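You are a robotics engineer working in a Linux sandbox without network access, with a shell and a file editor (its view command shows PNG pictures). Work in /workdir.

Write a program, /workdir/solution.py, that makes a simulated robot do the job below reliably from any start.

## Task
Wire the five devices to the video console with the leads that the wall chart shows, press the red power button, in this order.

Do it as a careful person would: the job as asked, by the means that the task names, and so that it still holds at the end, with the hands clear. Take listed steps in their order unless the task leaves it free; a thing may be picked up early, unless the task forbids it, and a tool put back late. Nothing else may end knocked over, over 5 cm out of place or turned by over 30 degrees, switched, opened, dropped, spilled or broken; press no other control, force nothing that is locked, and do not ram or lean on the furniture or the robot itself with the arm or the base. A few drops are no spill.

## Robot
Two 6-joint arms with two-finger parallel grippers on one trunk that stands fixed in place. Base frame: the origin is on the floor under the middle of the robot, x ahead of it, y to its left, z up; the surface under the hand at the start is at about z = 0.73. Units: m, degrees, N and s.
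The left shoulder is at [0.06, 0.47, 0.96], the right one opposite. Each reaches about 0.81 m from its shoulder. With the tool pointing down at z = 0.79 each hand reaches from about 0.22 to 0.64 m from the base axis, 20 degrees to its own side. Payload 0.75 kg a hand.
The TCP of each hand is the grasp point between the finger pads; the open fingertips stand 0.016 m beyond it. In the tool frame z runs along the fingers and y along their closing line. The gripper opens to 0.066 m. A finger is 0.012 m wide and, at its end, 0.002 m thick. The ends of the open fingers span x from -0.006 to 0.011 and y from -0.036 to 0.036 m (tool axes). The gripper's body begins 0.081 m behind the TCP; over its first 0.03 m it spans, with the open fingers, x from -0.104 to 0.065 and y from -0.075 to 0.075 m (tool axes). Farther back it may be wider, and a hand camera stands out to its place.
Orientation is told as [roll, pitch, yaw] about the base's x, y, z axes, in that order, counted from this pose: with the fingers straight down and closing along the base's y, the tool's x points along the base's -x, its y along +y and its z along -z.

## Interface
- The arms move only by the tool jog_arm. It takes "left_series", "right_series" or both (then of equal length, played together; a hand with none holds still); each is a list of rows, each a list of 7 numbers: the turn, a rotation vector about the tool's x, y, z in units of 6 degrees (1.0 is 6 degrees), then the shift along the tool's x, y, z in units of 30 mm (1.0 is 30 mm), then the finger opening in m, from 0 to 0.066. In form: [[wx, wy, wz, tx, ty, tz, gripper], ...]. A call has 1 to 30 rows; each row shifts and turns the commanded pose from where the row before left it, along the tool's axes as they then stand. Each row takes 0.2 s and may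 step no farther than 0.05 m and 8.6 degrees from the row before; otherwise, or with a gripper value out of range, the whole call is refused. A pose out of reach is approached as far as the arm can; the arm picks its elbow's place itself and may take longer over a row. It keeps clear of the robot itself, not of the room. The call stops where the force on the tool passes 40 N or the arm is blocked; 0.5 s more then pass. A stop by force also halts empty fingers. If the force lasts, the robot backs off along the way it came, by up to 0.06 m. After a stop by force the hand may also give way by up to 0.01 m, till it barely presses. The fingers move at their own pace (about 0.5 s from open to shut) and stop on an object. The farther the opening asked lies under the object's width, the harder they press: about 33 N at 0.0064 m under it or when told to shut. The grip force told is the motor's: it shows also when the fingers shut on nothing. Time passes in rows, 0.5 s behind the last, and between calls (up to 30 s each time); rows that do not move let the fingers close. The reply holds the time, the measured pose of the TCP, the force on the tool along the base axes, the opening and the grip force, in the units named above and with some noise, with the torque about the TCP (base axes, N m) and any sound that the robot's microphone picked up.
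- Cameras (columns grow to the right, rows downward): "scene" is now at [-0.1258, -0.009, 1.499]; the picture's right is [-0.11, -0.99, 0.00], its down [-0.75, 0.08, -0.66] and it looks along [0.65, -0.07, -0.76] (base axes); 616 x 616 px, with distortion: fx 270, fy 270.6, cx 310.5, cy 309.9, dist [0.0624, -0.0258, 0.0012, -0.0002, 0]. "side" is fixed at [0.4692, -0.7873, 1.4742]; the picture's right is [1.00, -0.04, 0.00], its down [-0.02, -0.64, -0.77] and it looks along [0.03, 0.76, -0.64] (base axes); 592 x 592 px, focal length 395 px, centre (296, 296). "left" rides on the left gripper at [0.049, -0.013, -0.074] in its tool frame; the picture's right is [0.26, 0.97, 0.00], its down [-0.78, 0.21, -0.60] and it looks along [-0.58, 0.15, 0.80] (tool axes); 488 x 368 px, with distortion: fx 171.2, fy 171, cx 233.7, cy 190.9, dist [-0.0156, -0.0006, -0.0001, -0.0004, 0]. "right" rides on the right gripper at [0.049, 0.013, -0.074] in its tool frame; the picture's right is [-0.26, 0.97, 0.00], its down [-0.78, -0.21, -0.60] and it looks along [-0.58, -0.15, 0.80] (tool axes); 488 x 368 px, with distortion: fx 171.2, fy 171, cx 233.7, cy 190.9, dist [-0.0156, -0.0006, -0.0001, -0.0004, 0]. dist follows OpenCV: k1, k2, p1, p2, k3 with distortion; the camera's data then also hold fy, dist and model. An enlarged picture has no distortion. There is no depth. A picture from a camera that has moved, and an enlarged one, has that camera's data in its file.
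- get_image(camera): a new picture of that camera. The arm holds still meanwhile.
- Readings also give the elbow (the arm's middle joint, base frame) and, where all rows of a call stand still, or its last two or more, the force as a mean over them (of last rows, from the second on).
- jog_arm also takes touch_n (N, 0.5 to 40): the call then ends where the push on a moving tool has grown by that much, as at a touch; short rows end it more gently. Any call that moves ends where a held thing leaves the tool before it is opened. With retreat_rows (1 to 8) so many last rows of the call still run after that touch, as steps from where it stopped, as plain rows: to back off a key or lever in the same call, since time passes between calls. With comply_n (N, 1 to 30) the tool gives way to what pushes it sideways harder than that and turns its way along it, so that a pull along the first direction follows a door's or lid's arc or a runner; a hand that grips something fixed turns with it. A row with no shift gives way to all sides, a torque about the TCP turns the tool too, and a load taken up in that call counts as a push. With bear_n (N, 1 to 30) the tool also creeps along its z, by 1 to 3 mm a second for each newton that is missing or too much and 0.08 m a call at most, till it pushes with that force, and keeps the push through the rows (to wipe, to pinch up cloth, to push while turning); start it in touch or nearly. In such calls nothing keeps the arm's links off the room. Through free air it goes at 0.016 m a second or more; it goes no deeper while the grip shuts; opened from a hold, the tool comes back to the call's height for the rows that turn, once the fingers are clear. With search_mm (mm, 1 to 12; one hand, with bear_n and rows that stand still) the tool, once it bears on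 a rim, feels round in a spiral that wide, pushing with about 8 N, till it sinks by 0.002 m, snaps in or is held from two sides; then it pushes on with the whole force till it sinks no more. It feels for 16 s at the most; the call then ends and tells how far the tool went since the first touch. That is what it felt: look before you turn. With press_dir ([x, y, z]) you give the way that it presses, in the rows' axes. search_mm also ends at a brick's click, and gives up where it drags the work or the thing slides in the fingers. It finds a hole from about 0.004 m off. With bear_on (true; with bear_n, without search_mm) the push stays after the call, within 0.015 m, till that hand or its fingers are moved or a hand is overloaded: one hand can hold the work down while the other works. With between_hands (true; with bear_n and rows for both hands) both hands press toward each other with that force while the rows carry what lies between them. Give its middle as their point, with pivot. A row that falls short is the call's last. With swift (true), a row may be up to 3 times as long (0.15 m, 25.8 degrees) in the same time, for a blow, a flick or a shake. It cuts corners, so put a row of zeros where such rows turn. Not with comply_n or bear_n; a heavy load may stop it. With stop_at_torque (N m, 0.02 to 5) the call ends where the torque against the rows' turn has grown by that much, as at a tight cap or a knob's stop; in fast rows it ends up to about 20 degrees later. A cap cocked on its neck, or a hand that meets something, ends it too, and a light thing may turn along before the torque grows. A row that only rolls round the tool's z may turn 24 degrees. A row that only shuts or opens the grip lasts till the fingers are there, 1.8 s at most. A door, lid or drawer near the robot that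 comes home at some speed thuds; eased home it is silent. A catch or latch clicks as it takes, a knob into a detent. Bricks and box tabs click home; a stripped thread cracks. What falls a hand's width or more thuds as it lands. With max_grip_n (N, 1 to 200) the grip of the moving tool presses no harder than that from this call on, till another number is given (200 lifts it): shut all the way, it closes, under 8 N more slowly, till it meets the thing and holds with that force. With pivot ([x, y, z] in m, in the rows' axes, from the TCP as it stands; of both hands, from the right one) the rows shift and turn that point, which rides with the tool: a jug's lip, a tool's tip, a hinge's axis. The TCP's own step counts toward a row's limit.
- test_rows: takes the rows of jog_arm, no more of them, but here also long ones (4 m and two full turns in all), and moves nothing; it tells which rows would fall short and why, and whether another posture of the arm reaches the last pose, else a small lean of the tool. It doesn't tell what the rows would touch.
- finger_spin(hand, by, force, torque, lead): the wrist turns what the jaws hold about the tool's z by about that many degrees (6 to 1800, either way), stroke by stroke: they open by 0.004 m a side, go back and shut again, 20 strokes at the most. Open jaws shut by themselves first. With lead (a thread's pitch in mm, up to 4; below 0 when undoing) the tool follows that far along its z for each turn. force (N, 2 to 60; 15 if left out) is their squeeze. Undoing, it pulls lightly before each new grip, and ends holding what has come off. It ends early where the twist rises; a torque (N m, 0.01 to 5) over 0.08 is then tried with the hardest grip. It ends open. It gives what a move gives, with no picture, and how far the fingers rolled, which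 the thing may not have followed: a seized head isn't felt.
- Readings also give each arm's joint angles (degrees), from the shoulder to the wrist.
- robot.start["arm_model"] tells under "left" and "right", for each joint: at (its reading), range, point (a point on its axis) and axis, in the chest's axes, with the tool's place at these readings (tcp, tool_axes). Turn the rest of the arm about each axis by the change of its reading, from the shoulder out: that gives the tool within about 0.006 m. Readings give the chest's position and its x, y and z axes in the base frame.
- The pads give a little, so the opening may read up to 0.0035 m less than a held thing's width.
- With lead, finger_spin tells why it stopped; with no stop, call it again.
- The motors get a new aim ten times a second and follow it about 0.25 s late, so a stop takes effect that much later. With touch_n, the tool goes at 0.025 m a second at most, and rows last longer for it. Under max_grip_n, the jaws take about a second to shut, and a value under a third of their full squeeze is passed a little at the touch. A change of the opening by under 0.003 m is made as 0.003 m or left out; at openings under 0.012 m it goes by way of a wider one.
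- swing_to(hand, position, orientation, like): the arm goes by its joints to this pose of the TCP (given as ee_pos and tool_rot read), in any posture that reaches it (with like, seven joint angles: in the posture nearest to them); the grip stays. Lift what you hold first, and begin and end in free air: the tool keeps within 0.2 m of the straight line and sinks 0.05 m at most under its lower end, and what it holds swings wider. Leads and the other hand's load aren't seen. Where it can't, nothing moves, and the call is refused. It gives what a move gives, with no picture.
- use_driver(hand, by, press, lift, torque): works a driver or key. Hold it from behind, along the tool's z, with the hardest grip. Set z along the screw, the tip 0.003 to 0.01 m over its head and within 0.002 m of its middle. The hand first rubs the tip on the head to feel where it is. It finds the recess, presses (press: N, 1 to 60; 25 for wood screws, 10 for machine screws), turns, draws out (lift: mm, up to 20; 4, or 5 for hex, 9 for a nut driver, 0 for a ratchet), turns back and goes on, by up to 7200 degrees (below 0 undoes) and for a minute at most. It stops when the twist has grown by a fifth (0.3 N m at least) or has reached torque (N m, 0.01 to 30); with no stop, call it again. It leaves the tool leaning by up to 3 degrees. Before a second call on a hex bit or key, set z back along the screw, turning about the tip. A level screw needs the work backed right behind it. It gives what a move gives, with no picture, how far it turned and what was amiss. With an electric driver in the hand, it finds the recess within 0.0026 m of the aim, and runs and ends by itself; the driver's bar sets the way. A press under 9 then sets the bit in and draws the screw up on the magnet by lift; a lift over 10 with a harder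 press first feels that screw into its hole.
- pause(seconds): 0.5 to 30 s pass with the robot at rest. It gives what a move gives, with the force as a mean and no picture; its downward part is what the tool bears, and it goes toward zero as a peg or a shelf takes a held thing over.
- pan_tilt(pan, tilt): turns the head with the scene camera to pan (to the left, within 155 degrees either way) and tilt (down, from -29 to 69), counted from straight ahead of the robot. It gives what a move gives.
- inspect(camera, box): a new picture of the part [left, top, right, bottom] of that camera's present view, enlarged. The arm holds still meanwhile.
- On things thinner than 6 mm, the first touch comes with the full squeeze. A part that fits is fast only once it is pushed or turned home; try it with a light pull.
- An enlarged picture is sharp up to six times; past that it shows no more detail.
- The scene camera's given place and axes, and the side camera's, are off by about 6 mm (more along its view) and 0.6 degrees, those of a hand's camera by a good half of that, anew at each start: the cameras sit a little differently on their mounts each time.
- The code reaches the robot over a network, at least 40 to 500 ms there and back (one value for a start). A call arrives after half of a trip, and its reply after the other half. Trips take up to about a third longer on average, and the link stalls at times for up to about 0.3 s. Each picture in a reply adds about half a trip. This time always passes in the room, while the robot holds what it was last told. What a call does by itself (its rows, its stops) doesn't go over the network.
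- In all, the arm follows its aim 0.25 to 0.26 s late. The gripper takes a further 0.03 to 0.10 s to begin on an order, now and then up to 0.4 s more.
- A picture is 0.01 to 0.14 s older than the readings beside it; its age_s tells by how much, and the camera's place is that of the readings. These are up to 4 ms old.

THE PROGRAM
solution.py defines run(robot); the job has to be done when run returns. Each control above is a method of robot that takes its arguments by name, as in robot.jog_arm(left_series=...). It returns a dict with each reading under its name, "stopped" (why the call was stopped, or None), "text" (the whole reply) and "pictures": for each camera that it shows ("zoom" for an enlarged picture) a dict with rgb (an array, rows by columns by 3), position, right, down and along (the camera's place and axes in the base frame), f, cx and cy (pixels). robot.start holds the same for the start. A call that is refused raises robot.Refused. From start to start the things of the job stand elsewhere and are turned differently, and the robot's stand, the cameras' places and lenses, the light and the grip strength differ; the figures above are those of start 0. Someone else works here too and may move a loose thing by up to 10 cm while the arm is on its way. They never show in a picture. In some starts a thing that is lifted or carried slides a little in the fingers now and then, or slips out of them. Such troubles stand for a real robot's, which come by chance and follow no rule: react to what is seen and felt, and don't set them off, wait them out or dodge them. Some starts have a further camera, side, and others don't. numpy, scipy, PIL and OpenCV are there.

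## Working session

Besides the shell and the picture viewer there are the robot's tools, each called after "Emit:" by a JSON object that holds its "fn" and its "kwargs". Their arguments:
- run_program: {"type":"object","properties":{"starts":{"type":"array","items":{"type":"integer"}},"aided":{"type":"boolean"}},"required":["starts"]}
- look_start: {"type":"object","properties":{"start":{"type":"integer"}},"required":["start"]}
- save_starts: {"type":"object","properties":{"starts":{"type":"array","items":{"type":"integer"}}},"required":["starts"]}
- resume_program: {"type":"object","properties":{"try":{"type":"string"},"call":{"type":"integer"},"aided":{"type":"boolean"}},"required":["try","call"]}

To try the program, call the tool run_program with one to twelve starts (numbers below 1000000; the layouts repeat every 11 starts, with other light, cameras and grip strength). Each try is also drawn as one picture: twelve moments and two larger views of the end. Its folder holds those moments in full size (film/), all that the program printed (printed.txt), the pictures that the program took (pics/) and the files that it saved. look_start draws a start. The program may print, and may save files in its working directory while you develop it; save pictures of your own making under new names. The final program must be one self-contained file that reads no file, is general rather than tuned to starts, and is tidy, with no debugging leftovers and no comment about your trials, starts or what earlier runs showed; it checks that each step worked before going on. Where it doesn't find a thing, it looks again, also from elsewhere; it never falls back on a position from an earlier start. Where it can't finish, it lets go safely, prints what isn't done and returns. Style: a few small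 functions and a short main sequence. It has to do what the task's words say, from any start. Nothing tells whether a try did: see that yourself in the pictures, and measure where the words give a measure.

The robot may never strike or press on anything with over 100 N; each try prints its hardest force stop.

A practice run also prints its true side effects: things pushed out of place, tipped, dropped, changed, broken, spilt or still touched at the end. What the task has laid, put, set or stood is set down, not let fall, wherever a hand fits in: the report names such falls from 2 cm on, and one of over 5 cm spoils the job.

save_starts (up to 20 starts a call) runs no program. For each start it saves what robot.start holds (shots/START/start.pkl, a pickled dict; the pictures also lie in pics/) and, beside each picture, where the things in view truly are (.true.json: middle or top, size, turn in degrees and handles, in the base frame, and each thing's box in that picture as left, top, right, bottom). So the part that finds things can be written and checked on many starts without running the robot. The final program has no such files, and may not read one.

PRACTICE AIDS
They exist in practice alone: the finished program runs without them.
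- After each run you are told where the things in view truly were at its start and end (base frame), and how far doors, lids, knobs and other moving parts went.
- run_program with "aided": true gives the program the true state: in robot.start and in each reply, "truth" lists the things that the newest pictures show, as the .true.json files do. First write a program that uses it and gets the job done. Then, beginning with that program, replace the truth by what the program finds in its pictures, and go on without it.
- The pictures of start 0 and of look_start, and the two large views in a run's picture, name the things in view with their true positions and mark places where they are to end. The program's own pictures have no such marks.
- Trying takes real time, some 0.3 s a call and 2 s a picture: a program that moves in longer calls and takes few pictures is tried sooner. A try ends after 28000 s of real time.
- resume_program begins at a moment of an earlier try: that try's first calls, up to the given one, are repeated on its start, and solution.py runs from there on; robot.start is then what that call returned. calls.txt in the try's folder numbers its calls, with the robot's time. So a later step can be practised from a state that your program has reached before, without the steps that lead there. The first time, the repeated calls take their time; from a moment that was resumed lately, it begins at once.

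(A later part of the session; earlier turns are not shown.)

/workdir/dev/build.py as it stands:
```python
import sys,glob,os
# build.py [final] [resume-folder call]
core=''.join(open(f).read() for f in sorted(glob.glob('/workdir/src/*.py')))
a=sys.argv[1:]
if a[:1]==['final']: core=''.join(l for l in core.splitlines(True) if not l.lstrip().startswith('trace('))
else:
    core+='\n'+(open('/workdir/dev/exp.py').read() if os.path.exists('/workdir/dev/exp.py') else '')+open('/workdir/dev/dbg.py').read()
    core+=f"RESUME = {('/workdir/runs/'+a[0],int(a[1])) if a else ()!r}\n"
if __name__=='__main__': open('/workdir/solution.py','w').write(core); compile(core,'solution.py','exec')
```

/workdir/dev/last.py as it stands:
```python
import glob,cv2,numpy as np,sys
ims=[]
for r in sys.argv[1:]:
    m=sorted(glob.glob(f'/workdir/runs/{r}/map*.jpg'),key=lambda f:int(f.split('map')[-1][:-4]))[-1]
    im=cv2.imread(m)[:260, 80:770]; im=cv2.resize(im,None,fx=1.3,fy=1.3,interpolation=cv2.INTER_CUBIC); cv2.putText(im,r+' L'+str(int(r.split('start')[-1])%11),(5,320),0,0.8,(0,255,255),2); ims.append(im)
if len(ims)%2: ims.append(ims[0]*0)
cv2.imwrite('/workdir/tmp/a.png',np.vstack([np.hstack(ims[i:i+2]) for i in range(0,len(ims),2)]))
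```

View /workdir/tmp/a.png

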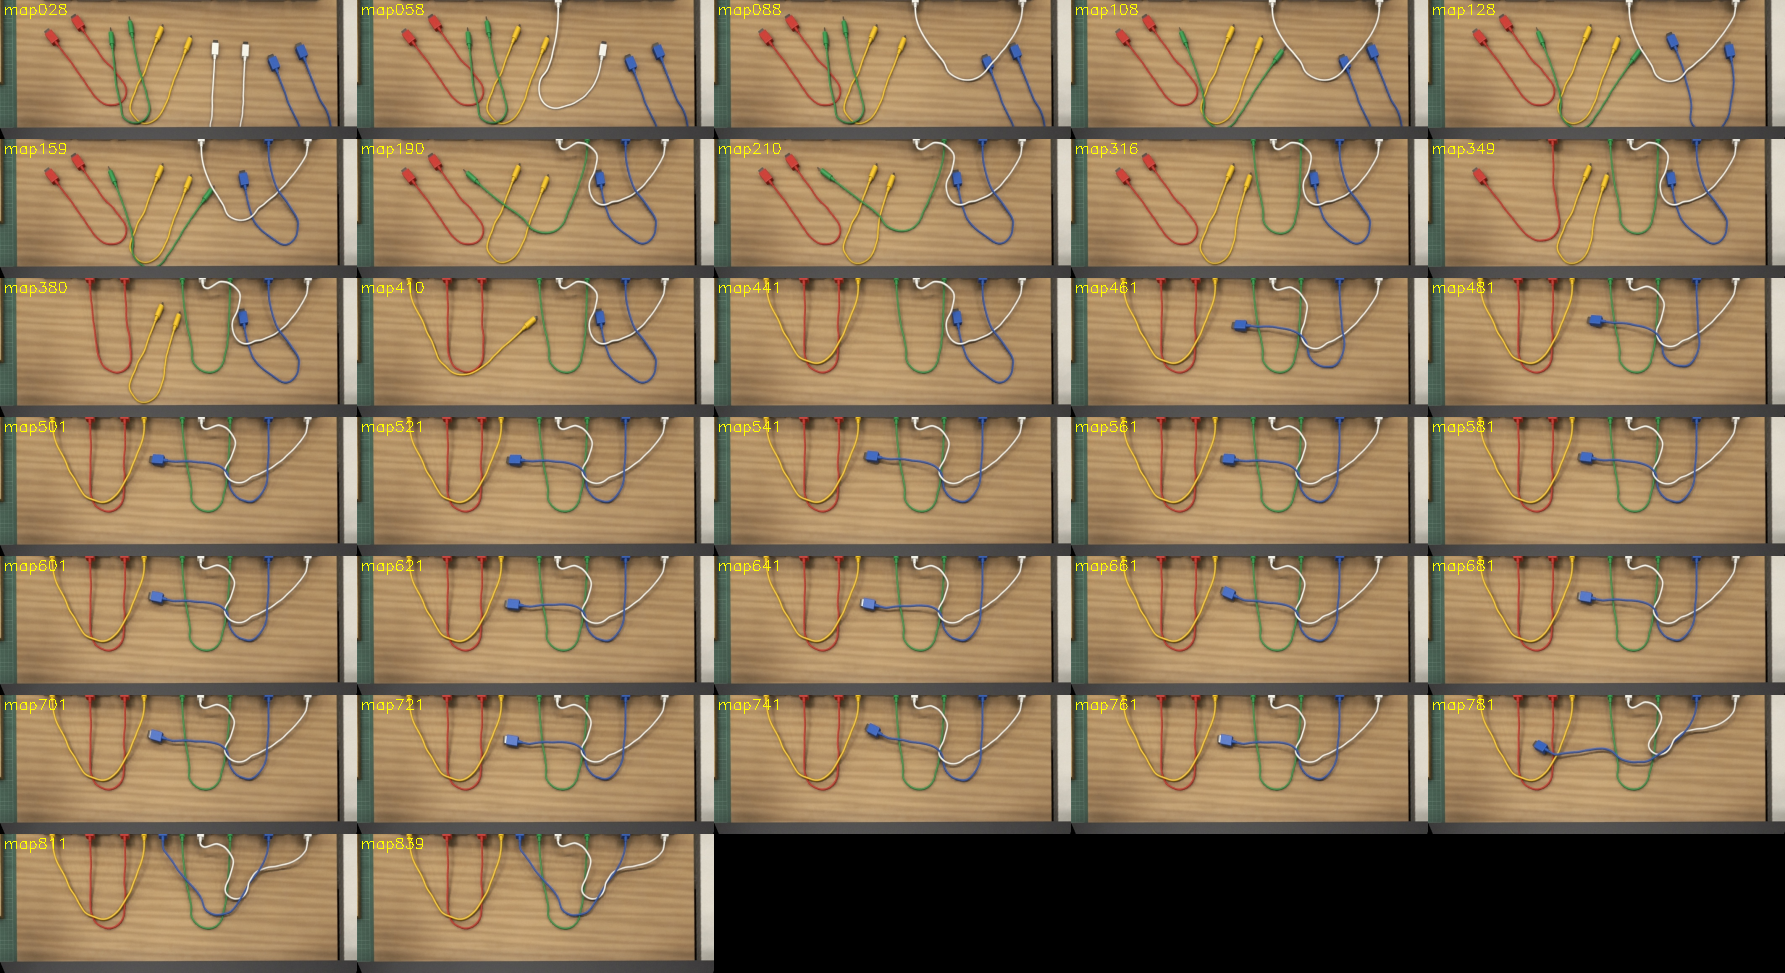

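```bash
cd /workdir && python3 dev/sm.py 024 38 -p | cut -c1-330 | head -34; python3 dev/sm.py 024 -s | grep -E "##|!|relay|tug|errands" | grep -v "bc l" | cut -c1-220
```

```text
## 024_start38
      plan 14.7 Wl Gr(-14) Gr Yr(-3) Gl Rr Rl Yl Yr Bl(-2) Br Bl Wr | g>r g>y 
 28 wc r (-103,-123,-2) b16 t30 s99 w15.0 s79 |15N:4 SNAP|20N:10
      plan 14.5 Wr Gr(-14) Gr Yr(-3) Gl Rr Rl Yl Yr Bl(-2) Br Bl | g>r g>y 
 58 wd r (-106,-197,-9) b16 t30 s99 w15.0 s82 |15N:6 SNAP|20N:10
      plan 34.7 Gr(-14) Bl(-19) Br Gr Yr(-3) Gl Rr Rl Yl Yr Bl(-1) Bl | g>r g>y w>b bw1
 88 gd l (-52,81,9) b16 t30 relay s93 w10.6 ->[-120,-109,-36]
      plan 33.7 Bl(-19) Br Gr Yr(-3) Gl Rr Rl Yl Yr Bl(-1) Bl | g>y w>b bw1
108 bc r (-138,-257,20) b50 t30 relay s82 w2.3 ->[-90,-185,24]
      plan 32.7 Br Gr Yr(-3) Gl Rr Rl Yl Yr Bl(-1) Bl | g>y w>b bw1
128 bd r (-108,-325,10) b16 t30 s100 w19.1 s96 |20N:7 SNAP|24N:10
      plan 20.3 Gr Yr(-3) Gl Rr Rl Yl Yr Bl(-1) Bl | g>y b>w bw1
159 gd r (-122,-112,-36) b16 t30 s87 w10.8 s77 |20N:11 SNAP|24N:16
      plan 17.9 Yr(-3) Gl Rr Rl Yl Yr Bl(-1) Bl | g>y b>w w>g bw1
190 yc l (-92,-62,-20) b16 t30 relay s100 w10.6 ->[-90,-37,-24]
      plan 17.8 Gl Rr Rl Yl Yr Bl(-1) Bl | g>y b>w w>g bw1
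210 gc l (-75,135,52) b16 t30 s85[-4 -1 -0 -0 -1 1] w10.3 s73 |24N:3 !stopped in row 6 (left hand): the arm was blocked; the commanded pose|24N:3 s74 |24N:9 !stopped in row 7 (left hand): the arm was blocked; the commanded pose|24N:9 s78 |24N:8 !stopped in row 6 (left hand): the arm was blocked; the commanded pose|24N:8 s82[-0 -
      plan 12.9 Rr Rl Yl Yr Bl(-1) Bl | b>w w>g bw1
316 rc l (-44,212,33) b16 t30 s100 w19.1 s80 |24N:8 SNAP|24N:10
      plan 11.7 Rl Yl Yr Bl(-1) Bl | b>w w>g bw1
349 rd l (-79,275,38) b16 t30 s99 w18.9 s80 |20N:5 SNAP|24N:10
      plan 10.5 Yl Yr Bl(-1) Bl | b>w w>g bw1
380 yd l (-66,6,-22) b16 t30 s100 w10.6 s76 |15N:6 SNAP|20N:10
      plan 7.6 Yr Bl(-1) Bl | b>w w>g bw1
410 yc l (-98,-31,-47) b16 t30 s98 w10.8 s76 |20N:6 SNAP|24N:11
      plan 6.2 Bl(-1) Bl | y>r b>w w>g bw1
441 bc r (-82,-186,9) b16 t30 relay s100 w18.9 ->[-105,-2,36]
      plan 4.1 Bl | y>r b>g b>w w>g bw2
461 bc l (-112,1,86) b16 t8 relay s79[-1 2 -3 1 6 -6] w18.9 ->[-90,9,36]
      plan 4.1 Bl | y>r b>g b>w w>g bw2
481 bc l (-100,4,82) b16 t-0 relay way0.05 s73[-2 2 -0 -0 0 -8] w18.9 ->[-90,38,36]
      plan 4.1 Bl | y>r b>g b>w w>g bw2
501 bc l (-100,28,82) b16 t8 relay way0.07 s56[1 4 -0 0 -0 -5] w19.1 ->[-90,37,36]
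      plan 4.1 Bl | y>r b>g b>w w>g bw2
## 024_start29
448 !depths r-0.0 r0.1 y-0.3 y0.1 g1.0 g1.3 b1.0 b0.9 w-1.0 w-0.9
449 button w0.0 CLICK 0N:1.9 lamp 102 !The five devices are wired and the console is on.
   errands 16 snaps 10 pressed
## 024_start33
434 !depths r-0.0 r-0.4 y-0.1 y-0.4 g1.1 g1.2 b1.2 b1.4 w-0.5 w-0.4
435 button w0.0 0N:1.1 CLICK 4N:2.2 lamp 101 !The five devices are wired and the console is on.
   errands 15 snaps 10 pressed
## 024_start36
463 !depths r-0.3 r-0.3 y-0.5 y-0.4 g1.0 g0.9 b1.0 b0.4 w-0.9 w-0.6
464 button w0.0 CLICK 0N:2.3 lamp 100 !The five devices are wired and the console is on.
   errands 16 snaps 10 pressed
## 024_start38
210 gc l (-75,135,52) b16 t30 s85[-4 -1 -0 -0 -1 1] w10.3 s73 |24N:3 !stopped in row 6 (left hand): the arm was blocked; the commanded pose|24N:3 s74 |24N:9 !stopped in row 7 (left hand): the arm was blocked; the command
811 !depths r-0.0 r-0.1 y-0.3 y-0.3 g1.2 g1.2 b1.2 b1.3 w-1.1 w-1.7
811 !sure? console DRIVE s92 depth-2.2 w15.0|20N:9 s98 depth-0.6
839 !depths r-0.0 r-0.2 y-0.2 y-0.4 g1.2 g1.2 b1.2 b1.2 w-1.1 w-0.2
840 button w0.0 CLICK 0N:0.4 lamp 101 !The five devices are wired and the console is on.
   errands 30 snaps 10 pressed
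## 024_start39
432 !depths r-0.3 r-0.5 y-0.4 y-0.6 g1.3 g1.2 b0.6 b0.9 w-0.6 w-0.6
433 button w0.0 CLICK 0N:1.1 lamp 99 !The five devices are wired and the console is on.
   errands 15 snaps 10 pressed
## 024_start42
468 !depths r-0.2 r-0.1 y-0.4 y-1.2 g1.1 g1.4 b1.2 b1.2 w-1.1 w-0.6
468 !sure? key light s95 depth-0.2 w10.4|20N:12 s100 depth0.8
496 !depths r-0.2 r-0.1 y-0.4 y-0.7 g1.2 g1.4 b1.1 b1.2 w-1.1 w-0.6
497 button w0.0 0N:-0.1 CLICK 4N:2.1 lamp 102 !The five devices are wired and the console is on.
   errands 17 snaps 10 pressed
## 024_start43
468 !depths r-0.1 r-0.1 y-0.1 y-0.2 g1.3 g1.3 b1.3 b1.3 w-0.8 w-0.6
469 button w0.0 0N:1.8 CLICK 4N:2.5 lamp 102 !The five devices are wired and the console is on.
   errands 17 snaps 10 pressed
```

```bash
cd /workdir && cat dev/sm.py | head -60; for r in 020 022 023 024; do python3 dev/sm.py $r -s | awk '/^##/{printf "\n%s: ", $2} /^ *[0-9]+ [bw][cd] /{ s=$2 $4; if ($0 ~ /relay/) {match($0,/->\[[^]]*\]/); s=s substr($0,RSTART,RLENGTH)}; printf "%s ", s} /tug/{printf "tug "}' | cut -c1-330; done
```

```text
# compact summary of runs: sm.py 013 [start ...]
import sys,glob,re,os
def summary(f):
    print('##',f.split('/')[-1]); out=None; lines=[]
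    for l in open(f+'/log.txt'):
        m=re.match(r'\[(\d+)\] *(.*)',l)
        if not m:
            if l.strip() and ('Error' in l or 'Trouble' in l): lines.append('   '+l.strip()[:150])
            continue
        n,t=m.groups(); nums=lambda s:[float(x) for x in re.findall(r'-?\d+\.?\d*',s)]
        if t.startswith('cost'): cost=float(t.split()[1])
        if t.startswith('plan '): plan=t[5:]
        if t.startswith('=====') and '-p' in sys.argv: lines.append(f'      plan {cost:.1f} {plan}')
        if t.startswith('====='):
            w=t.split(); v=nums(t[t.index('['):]); side=re.search(r'(left|right) \[',t).group(1)[0]
            lines.append(f"{n:>3} {w[1][0]}{'c' if w[2]=='console' else 'd'} {side} ({v[0]:.0f},{v[1]:.0f},{v[2]:.0f}) b{v[3]*1e3:.0f} t{-v[4]:.0f}"+('' if w[-1]=='True' else ' relay')+(f' way{v[5]}' if v[5]>0.02 else ''))
        elif t.startswith('tug'): lines.append(f'{n} !{t}')
        elif not lines: continue
        elif t.startswith('plug'):
            v=nums(t); lines[-1]+=f" s{v[6]:.2f}"[0:2]+f"{v[6]*100:.0f}"+(f"[{' '.join(f'{x:.0f}' for x in v[:6])}]" if max(map(abs,v[:3]))>3.5 or max(map(abs,v[3:6]))>6 else '')
        elif t.startswith('shut'): lines[-1]+=f" w{nums(t)[0]:.1f}"
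        elif t.startswith('near'): lines[-1]+=' |'; last=None
        elif t.startswith('push'): v=nums(t); lines[-1]=re.sub(r'\|[^| ]*$','',lines[-1])+f"|{v[0]:.0f}N:{v[1]:.0f}"
        elif t.startswith('HEARD'): lines[-1]+=' '+(re.findall(r'snap|click|thud|crack',t) or [t[:50]])[0].upper()
        elif t.startswith('stopover'): lines[-1]+=' ->'+str([int(x) for x in nums(t)]).replace(' ','')
        elif t.startswith(('STOP','PRINT')): lines[-1]+=' !'+t.replace('A step went wrong: ','')[5:75].strip()
        elif t.startswith('locate') and 'False' in t: lines[-1]+=' noloc'
        elif t.startswith('sure?'): lines.append(f'{n} !{t}')
        elif t.startswith('depths'): lines.append(f'{n} !{t}')
        elif t.startswith('depth'): lines[-1]+=f' depth{nums(t)[0]:.1f}'
        elif t.startswith('home?'):
            v=nums(t)
            if 'home' not in lines[-1][:9]: lines.append(f'{n} home!')
            lines[-1]+=f' {v[0]:.1f}/{v[5]:.0f}/{v[6]*100:.0f}'
        elif t.startswith('lamp'): lines[-1]+=' '+t
        elif t.startswith('button'): lines.append(f'{n} button')
        elif t.startswith('press'): v=nums(t); lines[-1]+=f" {v[0]:.0f}N:{v[3]:.1f}"
    return lines
if __name__=='__main__':
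    short='-s' in sys.argv; a=[x for x in sys.argv[1:] if x[0]!='-']
    for f in sorted(glob.glob(f'/workdir/runs/{a[0]}_start*'),key=lambda f:int(f.split('start')[-1])):
        if len(a)>1 and f.split('start')[-1] not in a[1:]: continue
        L=summary(f)
        for l in L:
            if not short or re.search(r'!|way|least|\|.*\||\[.*\].*w\d|noloc|Error|Trouble|THUD',l) or 'button' not in l and 'SNAP' not in l and 'relay' not in l: print(l)
        print('   errands',sum(bool(re.match(r' *\d+ [rygbw][cd] ',l)) for l in L),'snaps',sum(l.count('SNAP') for l in L),'pressed' if any('button' in l for l in L) else 'NO BUTTON')

020_start13: bd(-89,-315,-15) wd(-45,-108,10) tug tug tug bc(-75,-178,2) wc(-70,-284,10) 
020_start19: wc(-124,-133,23) bd(-100,-369,-39) bc(-56,-175,36) wd(-87,-184,-82) 
020_start25: wc(-72,-142,-8) bc(-110,-271,-15) wd(-78,-216,-12)->[-90,-296,-36] bd(-132,-330,-66) wd(-88,-302,-48) 
020_start27: wc(-103,-122,-2) wd(-105,-197,-9)->[-90,-280,-36] bd(-104,-336,-54) bc(-89,7,38) wd(-88,-284,-42) 
020_start28: wc(-107,-144,17) wd(-85,-307,-36)->[-90,-144,0] bd(-86,-362,-23) wd(-40,-165,-1) bc(-85,-176,10) 
020_start31: wc(-103,-142,30) wd(-54,-211,-9) bd(-121,-366,-28) bc(-80,-172,10) 
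020_start32: wd(-120,-210,-4) bc(-88,-263,-10) wc(-38,-271,-4) bd(-107,-341,-65) 
020_start45: tug tug tug tug tug tug tug tug tug wc(-87,-155,20) wd(-58,-227,-4) bd(-73,-371,-12) bc(-99,-178,25) 

022_start24: bd(-91,-305,1) wd(-45,-108,10) tug tug tug bc(-46,-187,10) wc(-71,-284,10) 
022_start35: bd(-112,-301,15) wd(-45,-108,10) bc(-80,-173,7) wc(-71,-283,14) 
022_start48: wc(-84,-114,0) wd(-100,-269,-34) tug bd(-54,-372,-9) bc(-95,-182,22) 
022_start56: wc(-87,-155,20) wd(-59,-228,-6) bd(-73,-371,-14) tug bc(-88,-184,20) 
022_start59: wc(-73,-140,-4) wd(-77,-212,-4) bd(-54,-373,-16) tug tug tug bc(-91,-162,26) 
022_start67: wc(-87,-155,20) wd(-58,-229,-9) bd(-73,-371,-14) tug tug tug tug tug tug tug tug bc(-96,-177,24) 

023_start30: wd(-88,-198,14) bd(-89,-373,-18) wc(-88,-116,39) bc(-76,-177,12) 
023_start46: wd(-86,-199,-17) wc(-83,-102,39) bd(-98,-322,-38) bc(-89,14,68) 
023_start70: wc(-72,-140,-2) wd(-75,-212,-2) wd(-66,-242,-22) bd(-53,-373,-10) bc(-97,-171,26) 
023_start78: wc(-87,-155,20) wd(-59,-227,-4) bd(-73,-371,-10) bc(-96,-178,22) 

024_start29: wc(-132,2,44) wd(-47,-228,-42) bd(-118,-200,-31) bc(-89,4,24) 
024_start33: wc(-127,-134,26) bc(-87,-299,-0) bd(-89,-338,-58) wd(-83,-272,-34) 
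024_start36: wc(-72,-142,-7) bc(-110,-271,-15) bd(-132,-333,-70) wd(-87,-295,-47) 
024_start38: wc(-103,-123,-2) wd(-106,-197,-9) bd(-108,-325,10) bc(-112,1,86)->[-90,9,36] bc(-100,4,82)->[-90,38,36] bc(-100,28,82)->[-90,37,36] bc(-101,27,86)->[-90,37,36] bc(-91,27,80)->[-90,37,36] bc(-99,28,82)->[-90,38,36] bc(-95,27,80)->[-90,37,36] bc(-95,30,76)->[-105,40,36] bc(-114,32,82)->[-105,42,36] bc(-111,36,76)->[-7
024_start39: wd(-86,-215,12) bc(-87,-175,18) wc(-29,-177,24) bd(-98,-356,-71) 
024_start42: wd(-65,-203,30) bd(-114,-373,-38) bc(-73,-103,25) wc(-103,-140,33) wc(-95,-95,39) 
024_start43: wd(-120,-210,-4) wc(-86,-172,30) bd(-100,-334,-12) bc(-87,-182,14) 
```

```bash
cd /workdir && python3 dev/last.py 024 023; cat dev/t11.py; cat dev/t27.py
```

```text
import sys; sys.path.insert(0,'dev'); a=sys.argv[1:]; sys.argv=['x']
import build,time,pickle; C=[]; trace=lambda *a:C.append(a[1]); import os
src=build.core.split('# ======================= development only')[0].replace("            before, was = gaps_between","            if len(plans)==1: STEPS.append((bool(live[0]),float(cost[0])))\n            before, was = gaps_between"); STEPS=[]
for pair in os.environ.get('SUB','').split(';;'):
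    if pair: x,z=pair.split('=>'); assert x in src,x; src=src.replace(x,z)
exec(src)
S=pickle.load(open('tmp/scenefits.pkl','rb'))
W=dict(red=[PORTS[0],DEVICES[1]],yellow=[PORTS[1],DEVICES[0]],green=[DEVICES[2],PORTS[3]],blue=[DEVICES[3],PORTS[2]],white=[DEVICES[4],PORTS[4]])
socks=[s for c in COLOURS for s in W[c]]
def setup(s):
    d=pickle.load(open(f'runs/007_start{s}/survey.pkl','rb')); T,g=S[s]; V=[View(d[k]['pictures']['zoom'],g) for k in('left','right')]
    m=DeskMap(V,T,(-.33,-.46),(0,.39),.0055)
    class R: start=pickle.load(open(f'shots/{s}/start.pkl','rb'))
    desk=Desk.__new__(Desk); desk.wiring,desk.filled=W,{}; row=V[0].pose@T; desk.row=shift(*row[:3,3])@turn('z',heading(row))
    arms=[Arm(R,k) for k in('left','right')]
    for arm in arms: arm.row=desk.row
    desk.laid,desk.misses=Counter(),[]; every=list(errands(desk,m)); hands=[hand_of(arm for arm in arms if can_plug_in(arm,desk,s,grip_on(s.kind))) for s in socks]
    return state_of(desk,Tangle([e.course for e in every[::2]]),every,[grips(arms,desk,m,e) for e in every]),hands,inv(desk.row)[1,3]
def knots(c):
    c = c.reshape(5, 2, 5); hi, lo = c.max(1), c.min(1); k = np.maximum(np.maximum(hi, hi.T) - np.minimum(lo, lo.T) - 2, 0)
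    return ' '.join(f'{COLOURS[i][0]}{COLOURS[j][0]}{k[i,j]:.0f}' for i, j in np.argwhere(np.triu(k)))
def end_knots(E,M):
    y,c=E.y.copy(),E.marks.copy()
    for e,p in M:
        p=socks[e].y if p is None else p
        for f in range(10):
            if f//2!=e//2 and (y[f]-y[e])*(y[f]-p)<0: c[f,e//2]=2*c[e,f//2]-c[f,e//2]
        y[e]=p
    return knots(c)
if __name__=='__main__':
  for s in map(int,a) if a else range(11):
    E,hands,mid=setup(s); y=E.y
    print(s,f'mid {mid*100:.0f}',' '.join(COLOURS[i][0]+'>'+COLOURS[j][0] for i,j in np.argwhere(E.over)),' '.join(f"{'rygbw'[k]}{y[2*k+1]*100:.0f}{'R=L'[E.hands[2*k+1]+1]},{y[2*k]*100:.0f}{'R=L'[E.hands[2*k]+1]}~{E.bend[k]*100:.0f}" for k in (0,2,1,4,3)),''.join('R=L'[h+1] for h in hands),knots(E.marks))
    for seed in range(int(os.environ.get("N",2))):
        P=Planner(np.array([s.y for s in socks]),hands,mid); P.rng=np.random.default_rng(seed); t=time.time(); M=list(P.moves(E))
        del STEPS[:]; P.costs(P.plans[:1],E); D=np.diff([0]+[c for l,c in STEPS if l])
        print('   ',round(C[-1],1),' '.join('RYGBW'[e//2]+'rl'[e%2]+('' if p is None else f'({p*100:.0f})')+(f'[{d:.0f}]' if d>(1 if p is None else 2.4) else '') for (e,p),d in zip(M,D)),round(time.time()-t,1),'end:',end_knots(E,M),flush=True)
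# evaluate hand-made plans: t27.py layout "plan" ...
import sys,re; A=sys.argv[1:]; sys.argv=['x']; sys.path.insert(0,'dev')
exec(open('dev/t11.py').read().split("if __name__")[0])
E,hands,mid=setup(int(A[0])); P=Planner(np.array([s.y for s in socks]),hands,mid)
for text in A[1:]:
    plan=P.random_plans()[:1]; plan[0,:,2]=2; k=10; W=text.split()
    for t,w in enumerate(W):
        e='RYGBW'.index(w[0])*2+(w[1]=='l')
        if '(' in w: plan[0,k]=e,float(w[3:-1])/100,t/30; k+=1
        else: plan[0,e,2]=t/30
    plan[0,:10,2]=np.minimum(plan[0,:10,2],1.5)
    del STEPS[:]; c=P.costs(plan,E)[0]; D=np.diff([0]+[c for l,c in STEPS if l])
    print(round(c,1),' '.join(f'{w}[{d:.1f}]' for w,d in zip(W,D)))Traceback (most recent call last):
  File "/workdir/dev/last.py", line 4, in <module>
    m=sorted(glob.glob(f'/workdir/runs/{r}/map*.jpg'),key=lambda f:int(f.split('map')[-1][:-4]))[-1]
      ~~~~~~~~~~~~~~~~~~~~~~~~~~~~~~~~~~~~~~~~~~~~~~~~~~~~~~~~~~~~~~~~~~~~~~~~~~~~~~~~~~~~~~~~~~^^^^
IndexError: list index out of range
```

```bash
cd /workdir && cat > dev/bw.py <<'EOF'
# right half of the maps before each blue/white step
import sys,glob,re,cv2,numpy as np
rows=[]
for r in sys.argv[1:]:
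    f='/workdir/runs/'+r; maps=sorted(glob.glob(f+'/map*.jpg'),key=lambda f:int(f.split('map')[-1][:-4])); ns=[int(m.split('map')[-1][:-4]) for m in maps]
    steps=[(int(re.match(r'\[(\d+)',l).group(1)),l.split()[2]) for l in open(f+'/log.txt') if re.search(r'\] (=====|tug) (blue|white)',l)]
    ims=[]
    for n,c in steps[:7]+[(ns[-1],'end')]:
        im=cv2.imread(maps[ns.index(n)])[:,330:820]; im=cv2.resize(im,None,fx=.45,fy=.45,interpolation=cv2.INTER_AREA)
        cv2.putText(im,f'{r[-2:]}:{n} {c}',(2,140),0,.45,(0,255,255)); ims.append(im)
    rows.append(np.hstack(ims+[ims[0]*0]*(8-len(ims))))
cv2.imwrite('/workdir/tmp/a.png',np.vstack(rows))
EOF
python3 dev/bw.py 023_start{30,46,70,78} 024_start{29,33,36,39,42,43}
```

```text
(no output)
```

View /workdir/tmp/a.png

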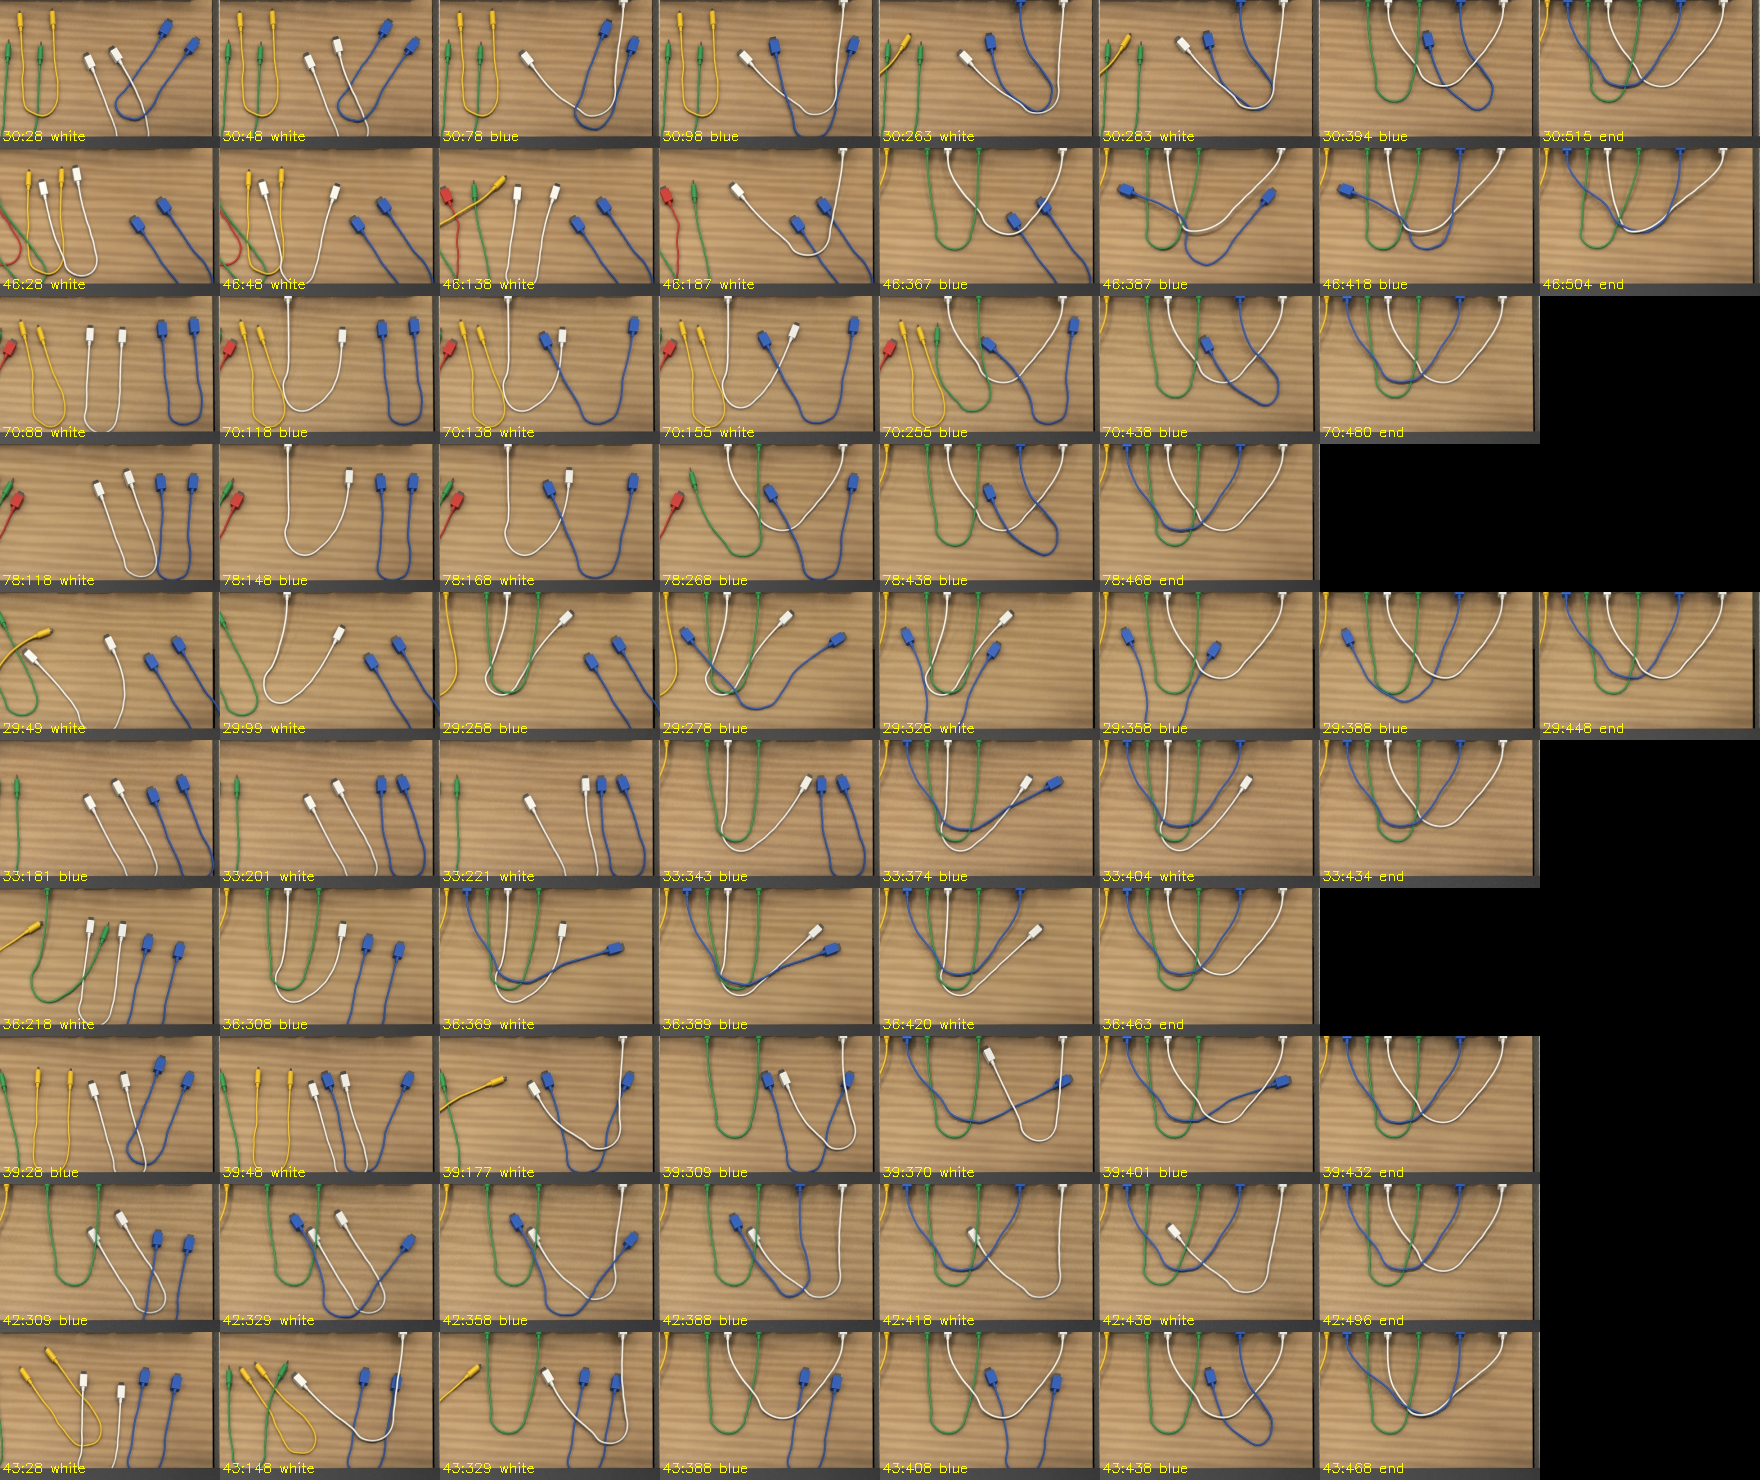

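```bash
cd /workdir && awk -F'[][]' '$2>=210 && $2<=315' runs/024_start38/log.txt | grep -v -E "seated|plan|cost" | cut -c1-190 | head -120
```

```text
[210] ===== green console MIC left [-75.38 134.53  52.00] 0.016 -30.0 0.0 True
[212]   locate l True [-89 124  52] moved [ 1.22  0.54 -1.86] [-0.22  0.45  0.38] share 0.92
[213]   plug [-3.67 -1.13 -0.26 -0.01 -0.59  1.37] 0.85 w 22.5
[218]   shut 10.3 z 21.2 [-0.60  0.30  0.50] [ 50  50  78 -39  68 122]
[222]   locate l True [-56 -42  39] moved [-1.07  0.58  1.24] [-0.15 -0.04 -0.31] share 0.93
[223]   plug [ 0.47  0.11 -0.02  0.03 -1.22 -0.45] 0.73 w 10.3
[226] near [-1.52  0.26 -1.79  0.01  0.20  0.19]
[227] push 1 [ 2.49  0.68 -2.49  0.28  0.45  0.42] [-5.40  3.90  0.30]
[228] push 5 [ 2.37 -0.66 -2.16  0.44  0.56 -0.01] [-4.30 -0.80 -2.70]
[229] push 10 [ 2.69 -1.44 -2.13  0.35  0.56 -0.07] [-9.70 -0.80 -1.00]
[230] push 15 [ 2.83 -2.51 -1.98  0.27  0.56 -0.13] [-14.40   0.90  -1.70]
[231] push 20 [ 2.87 -2.97 -1.59  0.27  0.55 -0.05] [-18.80   1.40  -2.00]
[232] push 24 [ 2.68 -3.92 -1.54  0.10  0.56 -0.04] [-20.40  -0.10  -1.50]
[233]    STOP stopped in row 6 (left hand): the arm was blocked; the commanded pose is now the measured one
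[233] push 24 [ 3.09 -1.19 -0.19 -0.17  0.50  0.17] [-2.70  3.40 -0.20]
[237]   locate l True [-47 -48  53] moved [-0.34  1.58  0.12] [-0.09  0.06 -0.13] share 0.86
[238]   plug [-0.17  0.00 -0.04  0.02 -0.38 -0.13] 0.74 w 10.3
[241] near [-2.42 -0.64  1.34 -0.56 -0.37  0.15]
[242] push 1 [ 2.07  0.86  1.97 -0.58 -0.36  0.12] [-3.90  4.10  0.10]
[243] push 5 [ 3.29 -1.31  0.71 -0.67 -0.19  0.01] [-6.20  3.60  0.20]
[244] push 10 [ 3.97 -2.15  0.27 -0.76 -0.20  0.04] [-11.70   4.60  -1.60]
[245] push 15 [ 7.02 -2.83  1.21 -1.03 -0.44 -0.11] [-10.10  -0.40  -1.70]
[246] push 20 [ 8.14 -3.88  1.92 -0.78 -0.41 -0.41] [-17.80   2.90  -1.60]
[247] push 24 [ 9.32 -4.66  1.94 -1.20 -0.39 -0.28] [-22.60   2.30  -1.10]
[248]    STOP stopped in row 7 (left hand): the arm was blocked; the commanded pose is now the measured one
[248] push 24 [ 8.96 -0.94  1.81 -1.19 -0.06  0.26] [-3.60  5.20 -0.60]
[252]   locate l True [-50 -44  48] moved [ 0.16  0.27  0.15] [ 0.01 -0.02 -0.03] share 0.94
[253]   plug [-0.13  0.08 -0.59  0.00  3.15  0.17] 0.78 w 10.1
[256] near [-3.07  0.73  0.65  0.03  0.03  0.09]
[257] push 1 [ 2.35 -0.50  0.20 -0.25  0.12 -0.05] [-6.10  4.50  0.70]
[258] push 5 [ 4.47 -1.23 -2.27 -0.17  0.17 -0.13] [-4.80  3.50 -1.90]
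[259] push 10 [ 6.33 -2.14  0.36 -0.08  0.16  0.04] [-9.70  2.90 -4.50]
[260] push 15 [ 6.44 -2.68  0.47 -0.16  0.24 -0.01] [-12.30  -0.50  -4.70]
[261] push 20 [ 7.63 -3.18  0.65 -0.34  0.02 -0.21] [-15.20  -1.80  -5.80]
[262] push 24 [ 7.96 -3.76  0.99 -0.34  0.01 -0.32] [-18.60   0.40  -3.70]
[263]    STOP stopped in row 6 (left hand): the arm was blocked; the commanded pose is now the measured one
[263] push 24 [ 7.95 -0.40  1.29 -0.25  0.24  0.14] [-2.20  5.50  0.00]
[267]   locate l True [-51 -45  44] moved [ 0.04  0.12 -0.06] [-0.01  0.00 -0.03] share 0.97
[268]   plug [-0.06 -0.07 -1.96 -0.01  6.24 -0.28] 0.82 w 10.6
[271] near [-1.67  0.55 -2.01 -0.05  0.12 -0.02]
[272] push 1 [ 3.13 -0.66  0.24  0.03  0.17  0.33] [-7.90  6.50  4.60]
[273] push 5 [ 3.20 -1.24  0.39  0.24  0.28 -0.01] [-8.40  2.90  1.30]
[274] push 10 [ 6.63 -1.29  1.36 -0.10  0.05 -0.25] [-6.00 -1.10 -2.90]
[275] push 15 [10.54 -2.11  2.02 -0.33  0.01 -0.09] [-13.80   3.30   0.00]
[276] push 20 [12.20 -3.27  1.79  0.12  0.13 -0.29] [-19.90   6.30   2.80]
[277] push 24 [12.41 -3.84  1.45 -0.12  0.13 -0.28] [-22.20   2.00  -2.70]
[278]    STOP stopped in row 6 (left hand): the arm was blocked; the commanded pose is now the measured one
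[278] push 24 [12.62 -0.23  1.86  0.12  0.59 -0.10] [-2.80  5.20 -0.80]
[282]   locate l True [-51 -43  44] moved [ 0.77 -0.14  0.44] [ 0.04 -0.08  0.01] share 0.95
[283]   plug [-0.06  0.04 -0.25 -0.01  0.82  0.16] 0.77 w 10.6
[286] near [-2.32  3.64 -0.22 -0.12 -0.04  0.54]
[287] push 1 [ 2.60  0.99 -0.07  0.06  0.03  0.27] [-3.50  3.30  1.10]
[288] push 5 [ 5.89 -2.63  0.19 -0.12  0.13  0.05] [-5.10  2.60 -0.70]
[289] push 10 [ 7.22 -3.32 -0.22 -0.28  0.20 -0.18] [-6.30 -2.40 -4.10]
[290] push 15 [10.07 -3.43  0.53 -0.39  0.03 -0.55] [-6.90 -3.70 -8.80]
[291] push 20 [10.17 -4.08  0.59 -0.46  0.13 -0.43] [-13.90  -0.90  -2.60]
[292] push 24 [10.41 -4.57  0.64 -0.39  0.02 -0.57] [-16.50  -3.10  -6.20]
[293]    STOP stopped in row 6 (left hand): the arm was blocked; the commanded pose is now the measured one
[293] push 24 [10.61 -1.41  0.34 -0.46  0.24 -0.12] [-1.20  3.50 -1.50]
[297]   locate l True [-53 -45  43] moved [-0.16  0.20 -0.19] [ 0.01  0.06  0.02] share 0.95
[298]   plug [-0.18 -0.13 -0.49 -0.01  2.12 -0.59] 0.76 w 10.8
[301] near [-0.88 -2.78  0.36 -0.07 -0.12  0.04]
[302] push 1 [ 2.68  0.63  0.61  0.06 -0.08  0.32] [-3.10  4.10  0.60]
[303] push 5 [ 5.62  1.45 -0.21  0.10  0.06  0.17] [-5.30  3.50 -0.10]
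[304] push 10 [10.02  0.99 -0.28 -0.21 -0.00  0.27] [-7.00  1.30 -0.10]
[305] push 15 [11.64 -0.01 -0.10  0.13  0.31  0.11] [-14.20   4.50  -0.60]
[306] push 20 [12.58 -0.46 -0.11 -0.23  0.31  0.18] [-17.90   4.10  -0.50]
[307]    HEARD heard: snap
[307] push 24 [16.70 -0.91 -0.10 -0.13  0.11 -0.21] [-20.00   3.30  -2.20]
[314] park [ 5.60  1.70  3.70 -0.20  0.80  0.00]
```

```bash
cd /workdir && (SUB='0.2 + 0.6 * ~home=>0.5 + 0.3 * ~home' N=2 nohup python3 dev/t11.py 5 2 10 8 7 0 > tmp/p1.txt 2>&1 &) ; (SUB='0.2 + 0.6 * ~home=>0.5 + 0.3 * ~home' N=2 nohup python3 dev/t11.py 1 4 3 6 9 > tmp/p2.txt 2>&1 &) ; echo started
```

```text
started
```

```bash
cd /workdir && for r in 019 020 022 023 024; do python3 dev/sm.py $r | awk '/^##/{n=$2} /\|.*\|.*\|/{c=gsub(/ \|/," |"); if (c>1) print n, $1,$2,$3,c}' ; done; for r in 020 022 023 024; do python3 dev/sm.py $r | grep -E "^ *[0-9]+ gc . .*SNAP" | sed -E 's/\(.*\) b/b/' | cut -c1-90; done
```

```text
020_start19 354 yc l 2
020_start25 377 bd r 2
020_start27 253 yc l 2
020_start28 159 bd r 2
020_start28 312 rd l 2
020_start28 444 bc r 2
020_start45 815 bc r 3
022_start24 536 bc r 3
022_start35 329 bc r 2
022_start56 267 wd r 2
022_start67 684 rc l 2
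023_start30 98 bd r 2
023_start70 438 bc r 2
024_start36 420 wd r 2
024_start38 210 gc l 6
369 gc r b16 t30 s100[-2 1 -1 0 9 -1] w10.8 s74[-0 -0 -0 -0 10 0] |15N:15 SNAP|20N:17
445 gc r b16 t30 s88 w10.6 s81 |15N:11 SNAP|20N:16
294 gc r b16 t30 s99 w10.6 s75 |15N:11 SNAP|20N:16
262 gc r b16 t30 s100 w10.4 s82 |24N:13 SNAP|24N:16
414 gc r b16 t30 s99 w10.5 s85 |15N:11 SNAP|20N:16
387 gc r b16 t30 s99 w10.3 s77 |15N:11 SNAP|20N:15
218 gc r b16 t30 s100 w10.7 s82 |15N:12 SNAP|20N:14
524 gc r b16 t30 s94 w10.9 s79 |24N:13 SNAP|24N:15
734 gc r b13 t30 way0.03 s93[1 -1 -4 -0 15 1] w10.9 s80[-4 -0 -1 -0 19 -0] |15N:12 SNAP|20
446 gc r b16 t30 s99 w10.6 s77 |15N:12 SNAP|20N:16
239 gc r b16 t30 s99 w10.4 s80 |15N:11 SNAP|20N:16
355 gc r b16 t30 s77 w10.4 s80[1 -1 -0 0 6 -1] |20N:15 SNAP|24N:17
1204 gc r b16 t30 s85 w10.5 s79 |10N:9 SNAP|15N:15
288 gc r b16 t30 s87 w10.5 s82 |15N:11 SNAP|20N:16
364 gc r b16 t30 s98[-3 -0 -1 0 7 1] w10.8 s79 |15N:10 SNAP|20N:15
363 gc r b16 t30 s98 w10.6 s94 |20N:12 SNAP|24N:16
247 gc r b16 t30 s99 w10.5 s87 |15N:11 SNAP|20N:16
408 gc r b16 t30 s97 w10.6 s90 |15N:11 SNAP|20N:15
408 gc r b16 t30 s99 w10.8 s77 |15N:10 SNAP|20N:15
139 gc l b16 t30 s80 w10.1 s78 |15N:12 SNAP|20N:16
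282 gc r b16 t30 s99 w10.8 s81 |15N:11 SNAP|20N:16
188 gc r b16 t30 s99 w10.3 s89 |15N:11 SNAP|20N:16
210 gc l b16 t30 s85[-4 -1 -0 -0 -1 1] w10.3 s73 |24N:3 !stopped in row 6 (left hand): the
247 gc r b16 t30 s99 w10.3 s73 |24N:14 SNAP|24N:16
279 gc r b16 t30 s98 w10.7 s83 |15N:11 SNAP|20N:16
198 gc r b16 t30 s99 w10.4 s85 |20N:13 SNAP|24N:17
```

```bash
cd /workdir && sleep 560; cat tmp/p1.txt tmp/p2.txt | cut -c1-230
```

```text
5 mid -6 g>r g>y r26L,20L~11 g12L,8L~6 y1L,-6=~4 w-12=,-19R~-18 b-26R,-33R~-39 LLLLR=RLRR 
    16.8 Wl Yr(-3)[5] Gr(-13) Gl Rr Gr Rl Yl[1] Yr Bl(0)[3] Br Bl Wr[4] 42.7 end: 
    16.8 Wl Gr(-13) Yr(-3)[5] Gl Rr Gr Rl Yl[1] Yr Bl(0)[3] Br Bl Wr[4] 42.3 end: 
2 mid -1 g>r g>y w>y r17L,11L~5 g11=,8=~-3 y-0=,-8R~-5 w-4R,-11R~-13 b-24R,-30R~-40 LLLLRRR=RR yg1
    14.7 Wr(-16) Wl(-11) Gr(-4) Yl[2] Bl(-20) Yr(21) Wl Br Wr Gr Gl Bl[3] Yr Rl[1] Rr[1] 45.6 end: 
    15.8 Wr(-18) Wl(-11) Gr(-4) Wr Yl[2] Yr(21) Wl Gr Gl Yr Rl[1] Bl[4] Br[1] Rr[1] 46.9 end: 
10 mid -1 w>y r31L,24L~26 g15L,8L~7 y0=,-5R~-13 w-12R,-21R~-18 b-26R,-33R~-29 LLLLRRR=RR 
    18.4 Wr Wl(-29) Yr(-3)[3] Gr(-7) Gl(4) Gr Rr Gl Rl Yl[3] Wl Yr Bl[5] Br[1] 43.8 end: 
    18.3 Wr Wl(-29) Yr(-3)[3] Gr(-7) Gl(4) Gr Rr Rl Gl Yl[3] Yr Wl Bl[5] Br[1] 57.4 end: 
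8 mid 4 y>g w>b r27L,19L~22 g4=,-3=~-1 y2=,-6R~-4 w-14R,-20R~-26 b-31R,-36R~-24 LL=LRRRRRR bw1
    9.8 Wl[1] Wr[1] Rr Bl(-19) Br Rl Yl(20) Yr(1) Yl Yr(20) Gr Gl Yr Bl 53.8 end: 
    9.8 Wl[1] Wr[1] Rr Rl Yl(20) Yr(1) Bl(-20) Br Yl Yr(20) Gr Gl Yr Bl 61.1 end: 
7 mid -6 y>w r27L,20L~25 g12L,6L~0 y-3=,-10R~-10 w-12R,-18R~-26 b-27R,-34R~-43 LLLLRLRLRR yw1
    25.9 Gr(3) Gl(8) Rl(25) Yl[4] Wl[1] Yr(14)[2] Gr(-13) Gl Gr Bl(0)[4] Br Bl Yr Rr[1] Wr[4] Rl[4] 65.8 end: 
    23.1 Rl(24) Yl(32)[6] Wl(-5) Yr(28) Wl Gr(-13) Gl Yr Gr Bl(0)[4] Rr[1] Rl[1] Br Yl Bl Wr[4] 50.7 end: 
0 mid -1  r30L,23L~20 g13L,6=~-0 y-1=,-8R~-13 w-14R,-20R~-28 b-28R,-34R~-39 LLLLRRR=RR 
    14.3 Gr(2) Gl(7) Rr Rl Yl[2] Yr(20) Wr(-24) Wl Bl(-20) Wr[3] Gr Br Gl Yr Bl 50.8 end: 
    13.6 Gr(2) Gl(6) Bl(-30) Rr Rl Wr(-26) Yl[2] Yr(20) Wl Gr Bl(-19) Gl Br Bl Yr Wr[2] 46.8 end: 
1 mid -1 r>g r22L,16L~8 g11L,4L~16 y-1=,-8R~-13 w-16R,-23R~-25 b-30R,-37R~-33 LLLLRRR=RR rg3
    25.0 Yr(-3)[6] Rr(1)[3] Rl(8)[2] Gr(-6) Wl Bl(-19) Wr[2] Gl(4) Br Gr Gl Rl Rr Yl[5] Yr Bl 44.3 end: 
    24.7 Rr(2)[3] Rl(8)[2] Yl[2] Yr(21) Wl Bl(-18) Wr[2] Gr(-7)[4] Gr[3] Gl(-6) Rl[1] Gl Rr[1] Yr Br Bl 43.1 end: 
4 mid -1 r>g r26L,19L~13 g13L,7L~16 y1=,-6R~-8 w-14R,-21R~-17 b-30R,-37R~-35 LLLLRRR=RR rg3
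    22.1 Yr(-3) Rr(6)[3] Rl(10) Wl Bl(-17) Gr(-6) Wr[2] Gl(1)[3] Gr Rl Br Rr Gl Yl[5] Yr Bl 45.9 end: 
    21.5 Rr(4)[3] Rl(10) Yr(-3) Wl Bl(-17) Wr[2] Gr(-7) Gl(-2)[3] Gr Br Rl Gl Rr Yl[5] Yr Bl 45.8 end: 
3 mid -2 g>y r25L,18L~20 g10L,3=~1 y-1L,-8R~-1 w-14R,-21R~-16 b-27R,-34R~-30 LLLLRRR=RR yg1
    16.9 Gl(7) Gr(-5) Rr Yr(-8) Wr Rl Yl[2] Yr(20) Wl Gr Gl(-1) Gl Bl[5] Yr Br[1] 44.8 end: 
    17.6 Gr(-5) Gl(4)[4] Rr Rl Yl(13) Yr(0) Yl Wl Yr(20) Wr Gr Gl Bl[5] Br[1] Yr 54.7 end: 
6 mid -3 b>w r25L,18L~15 g12L,5L~2 y-2=,-10R~-7 w-15R,-22R~-25 b-29R,-35R~-27 LLLLRRRLRR bw1
    22.9 Yl(33)[6] Bl(-18) Yr(28) Gr(-7) Gl(-1) Wl Br[1] Wr Gr Gl Bl(4)[5] Bl Yr[1] Rr[1] Rl[1] Yl 53.1 end: 
    22.6 Gl(11) Bl(-18) Yl[3] Yr(21) Wl Br[1] Wr Gr(-5) Gl(-0) Gr Gl Bl(4)[5] Bl Yr Rr[1] Rl[4] 64.6 end: 
9 mid -1 b>w r27L,20L~22 g11L,5L~18 y-2=,-9R~-6 w-15R,-21R~-27 b-29R,-36R~-32 LLLLRRR=RR 
    22.7 Gr(-6) Gl(1) Gr Rr Rl Yl[9] Yr(20) Gl Bl(-11) Wr[3] Br Yr Bl Wl[5] 59.8 end: 
    22.7 Gr(-6) Gl(1) Gr Rr Rl Yl[9] Yr(20) Gl Bl(-11) Wr[3] Br Bl Yr Wl[5] 64.0 end: 
```

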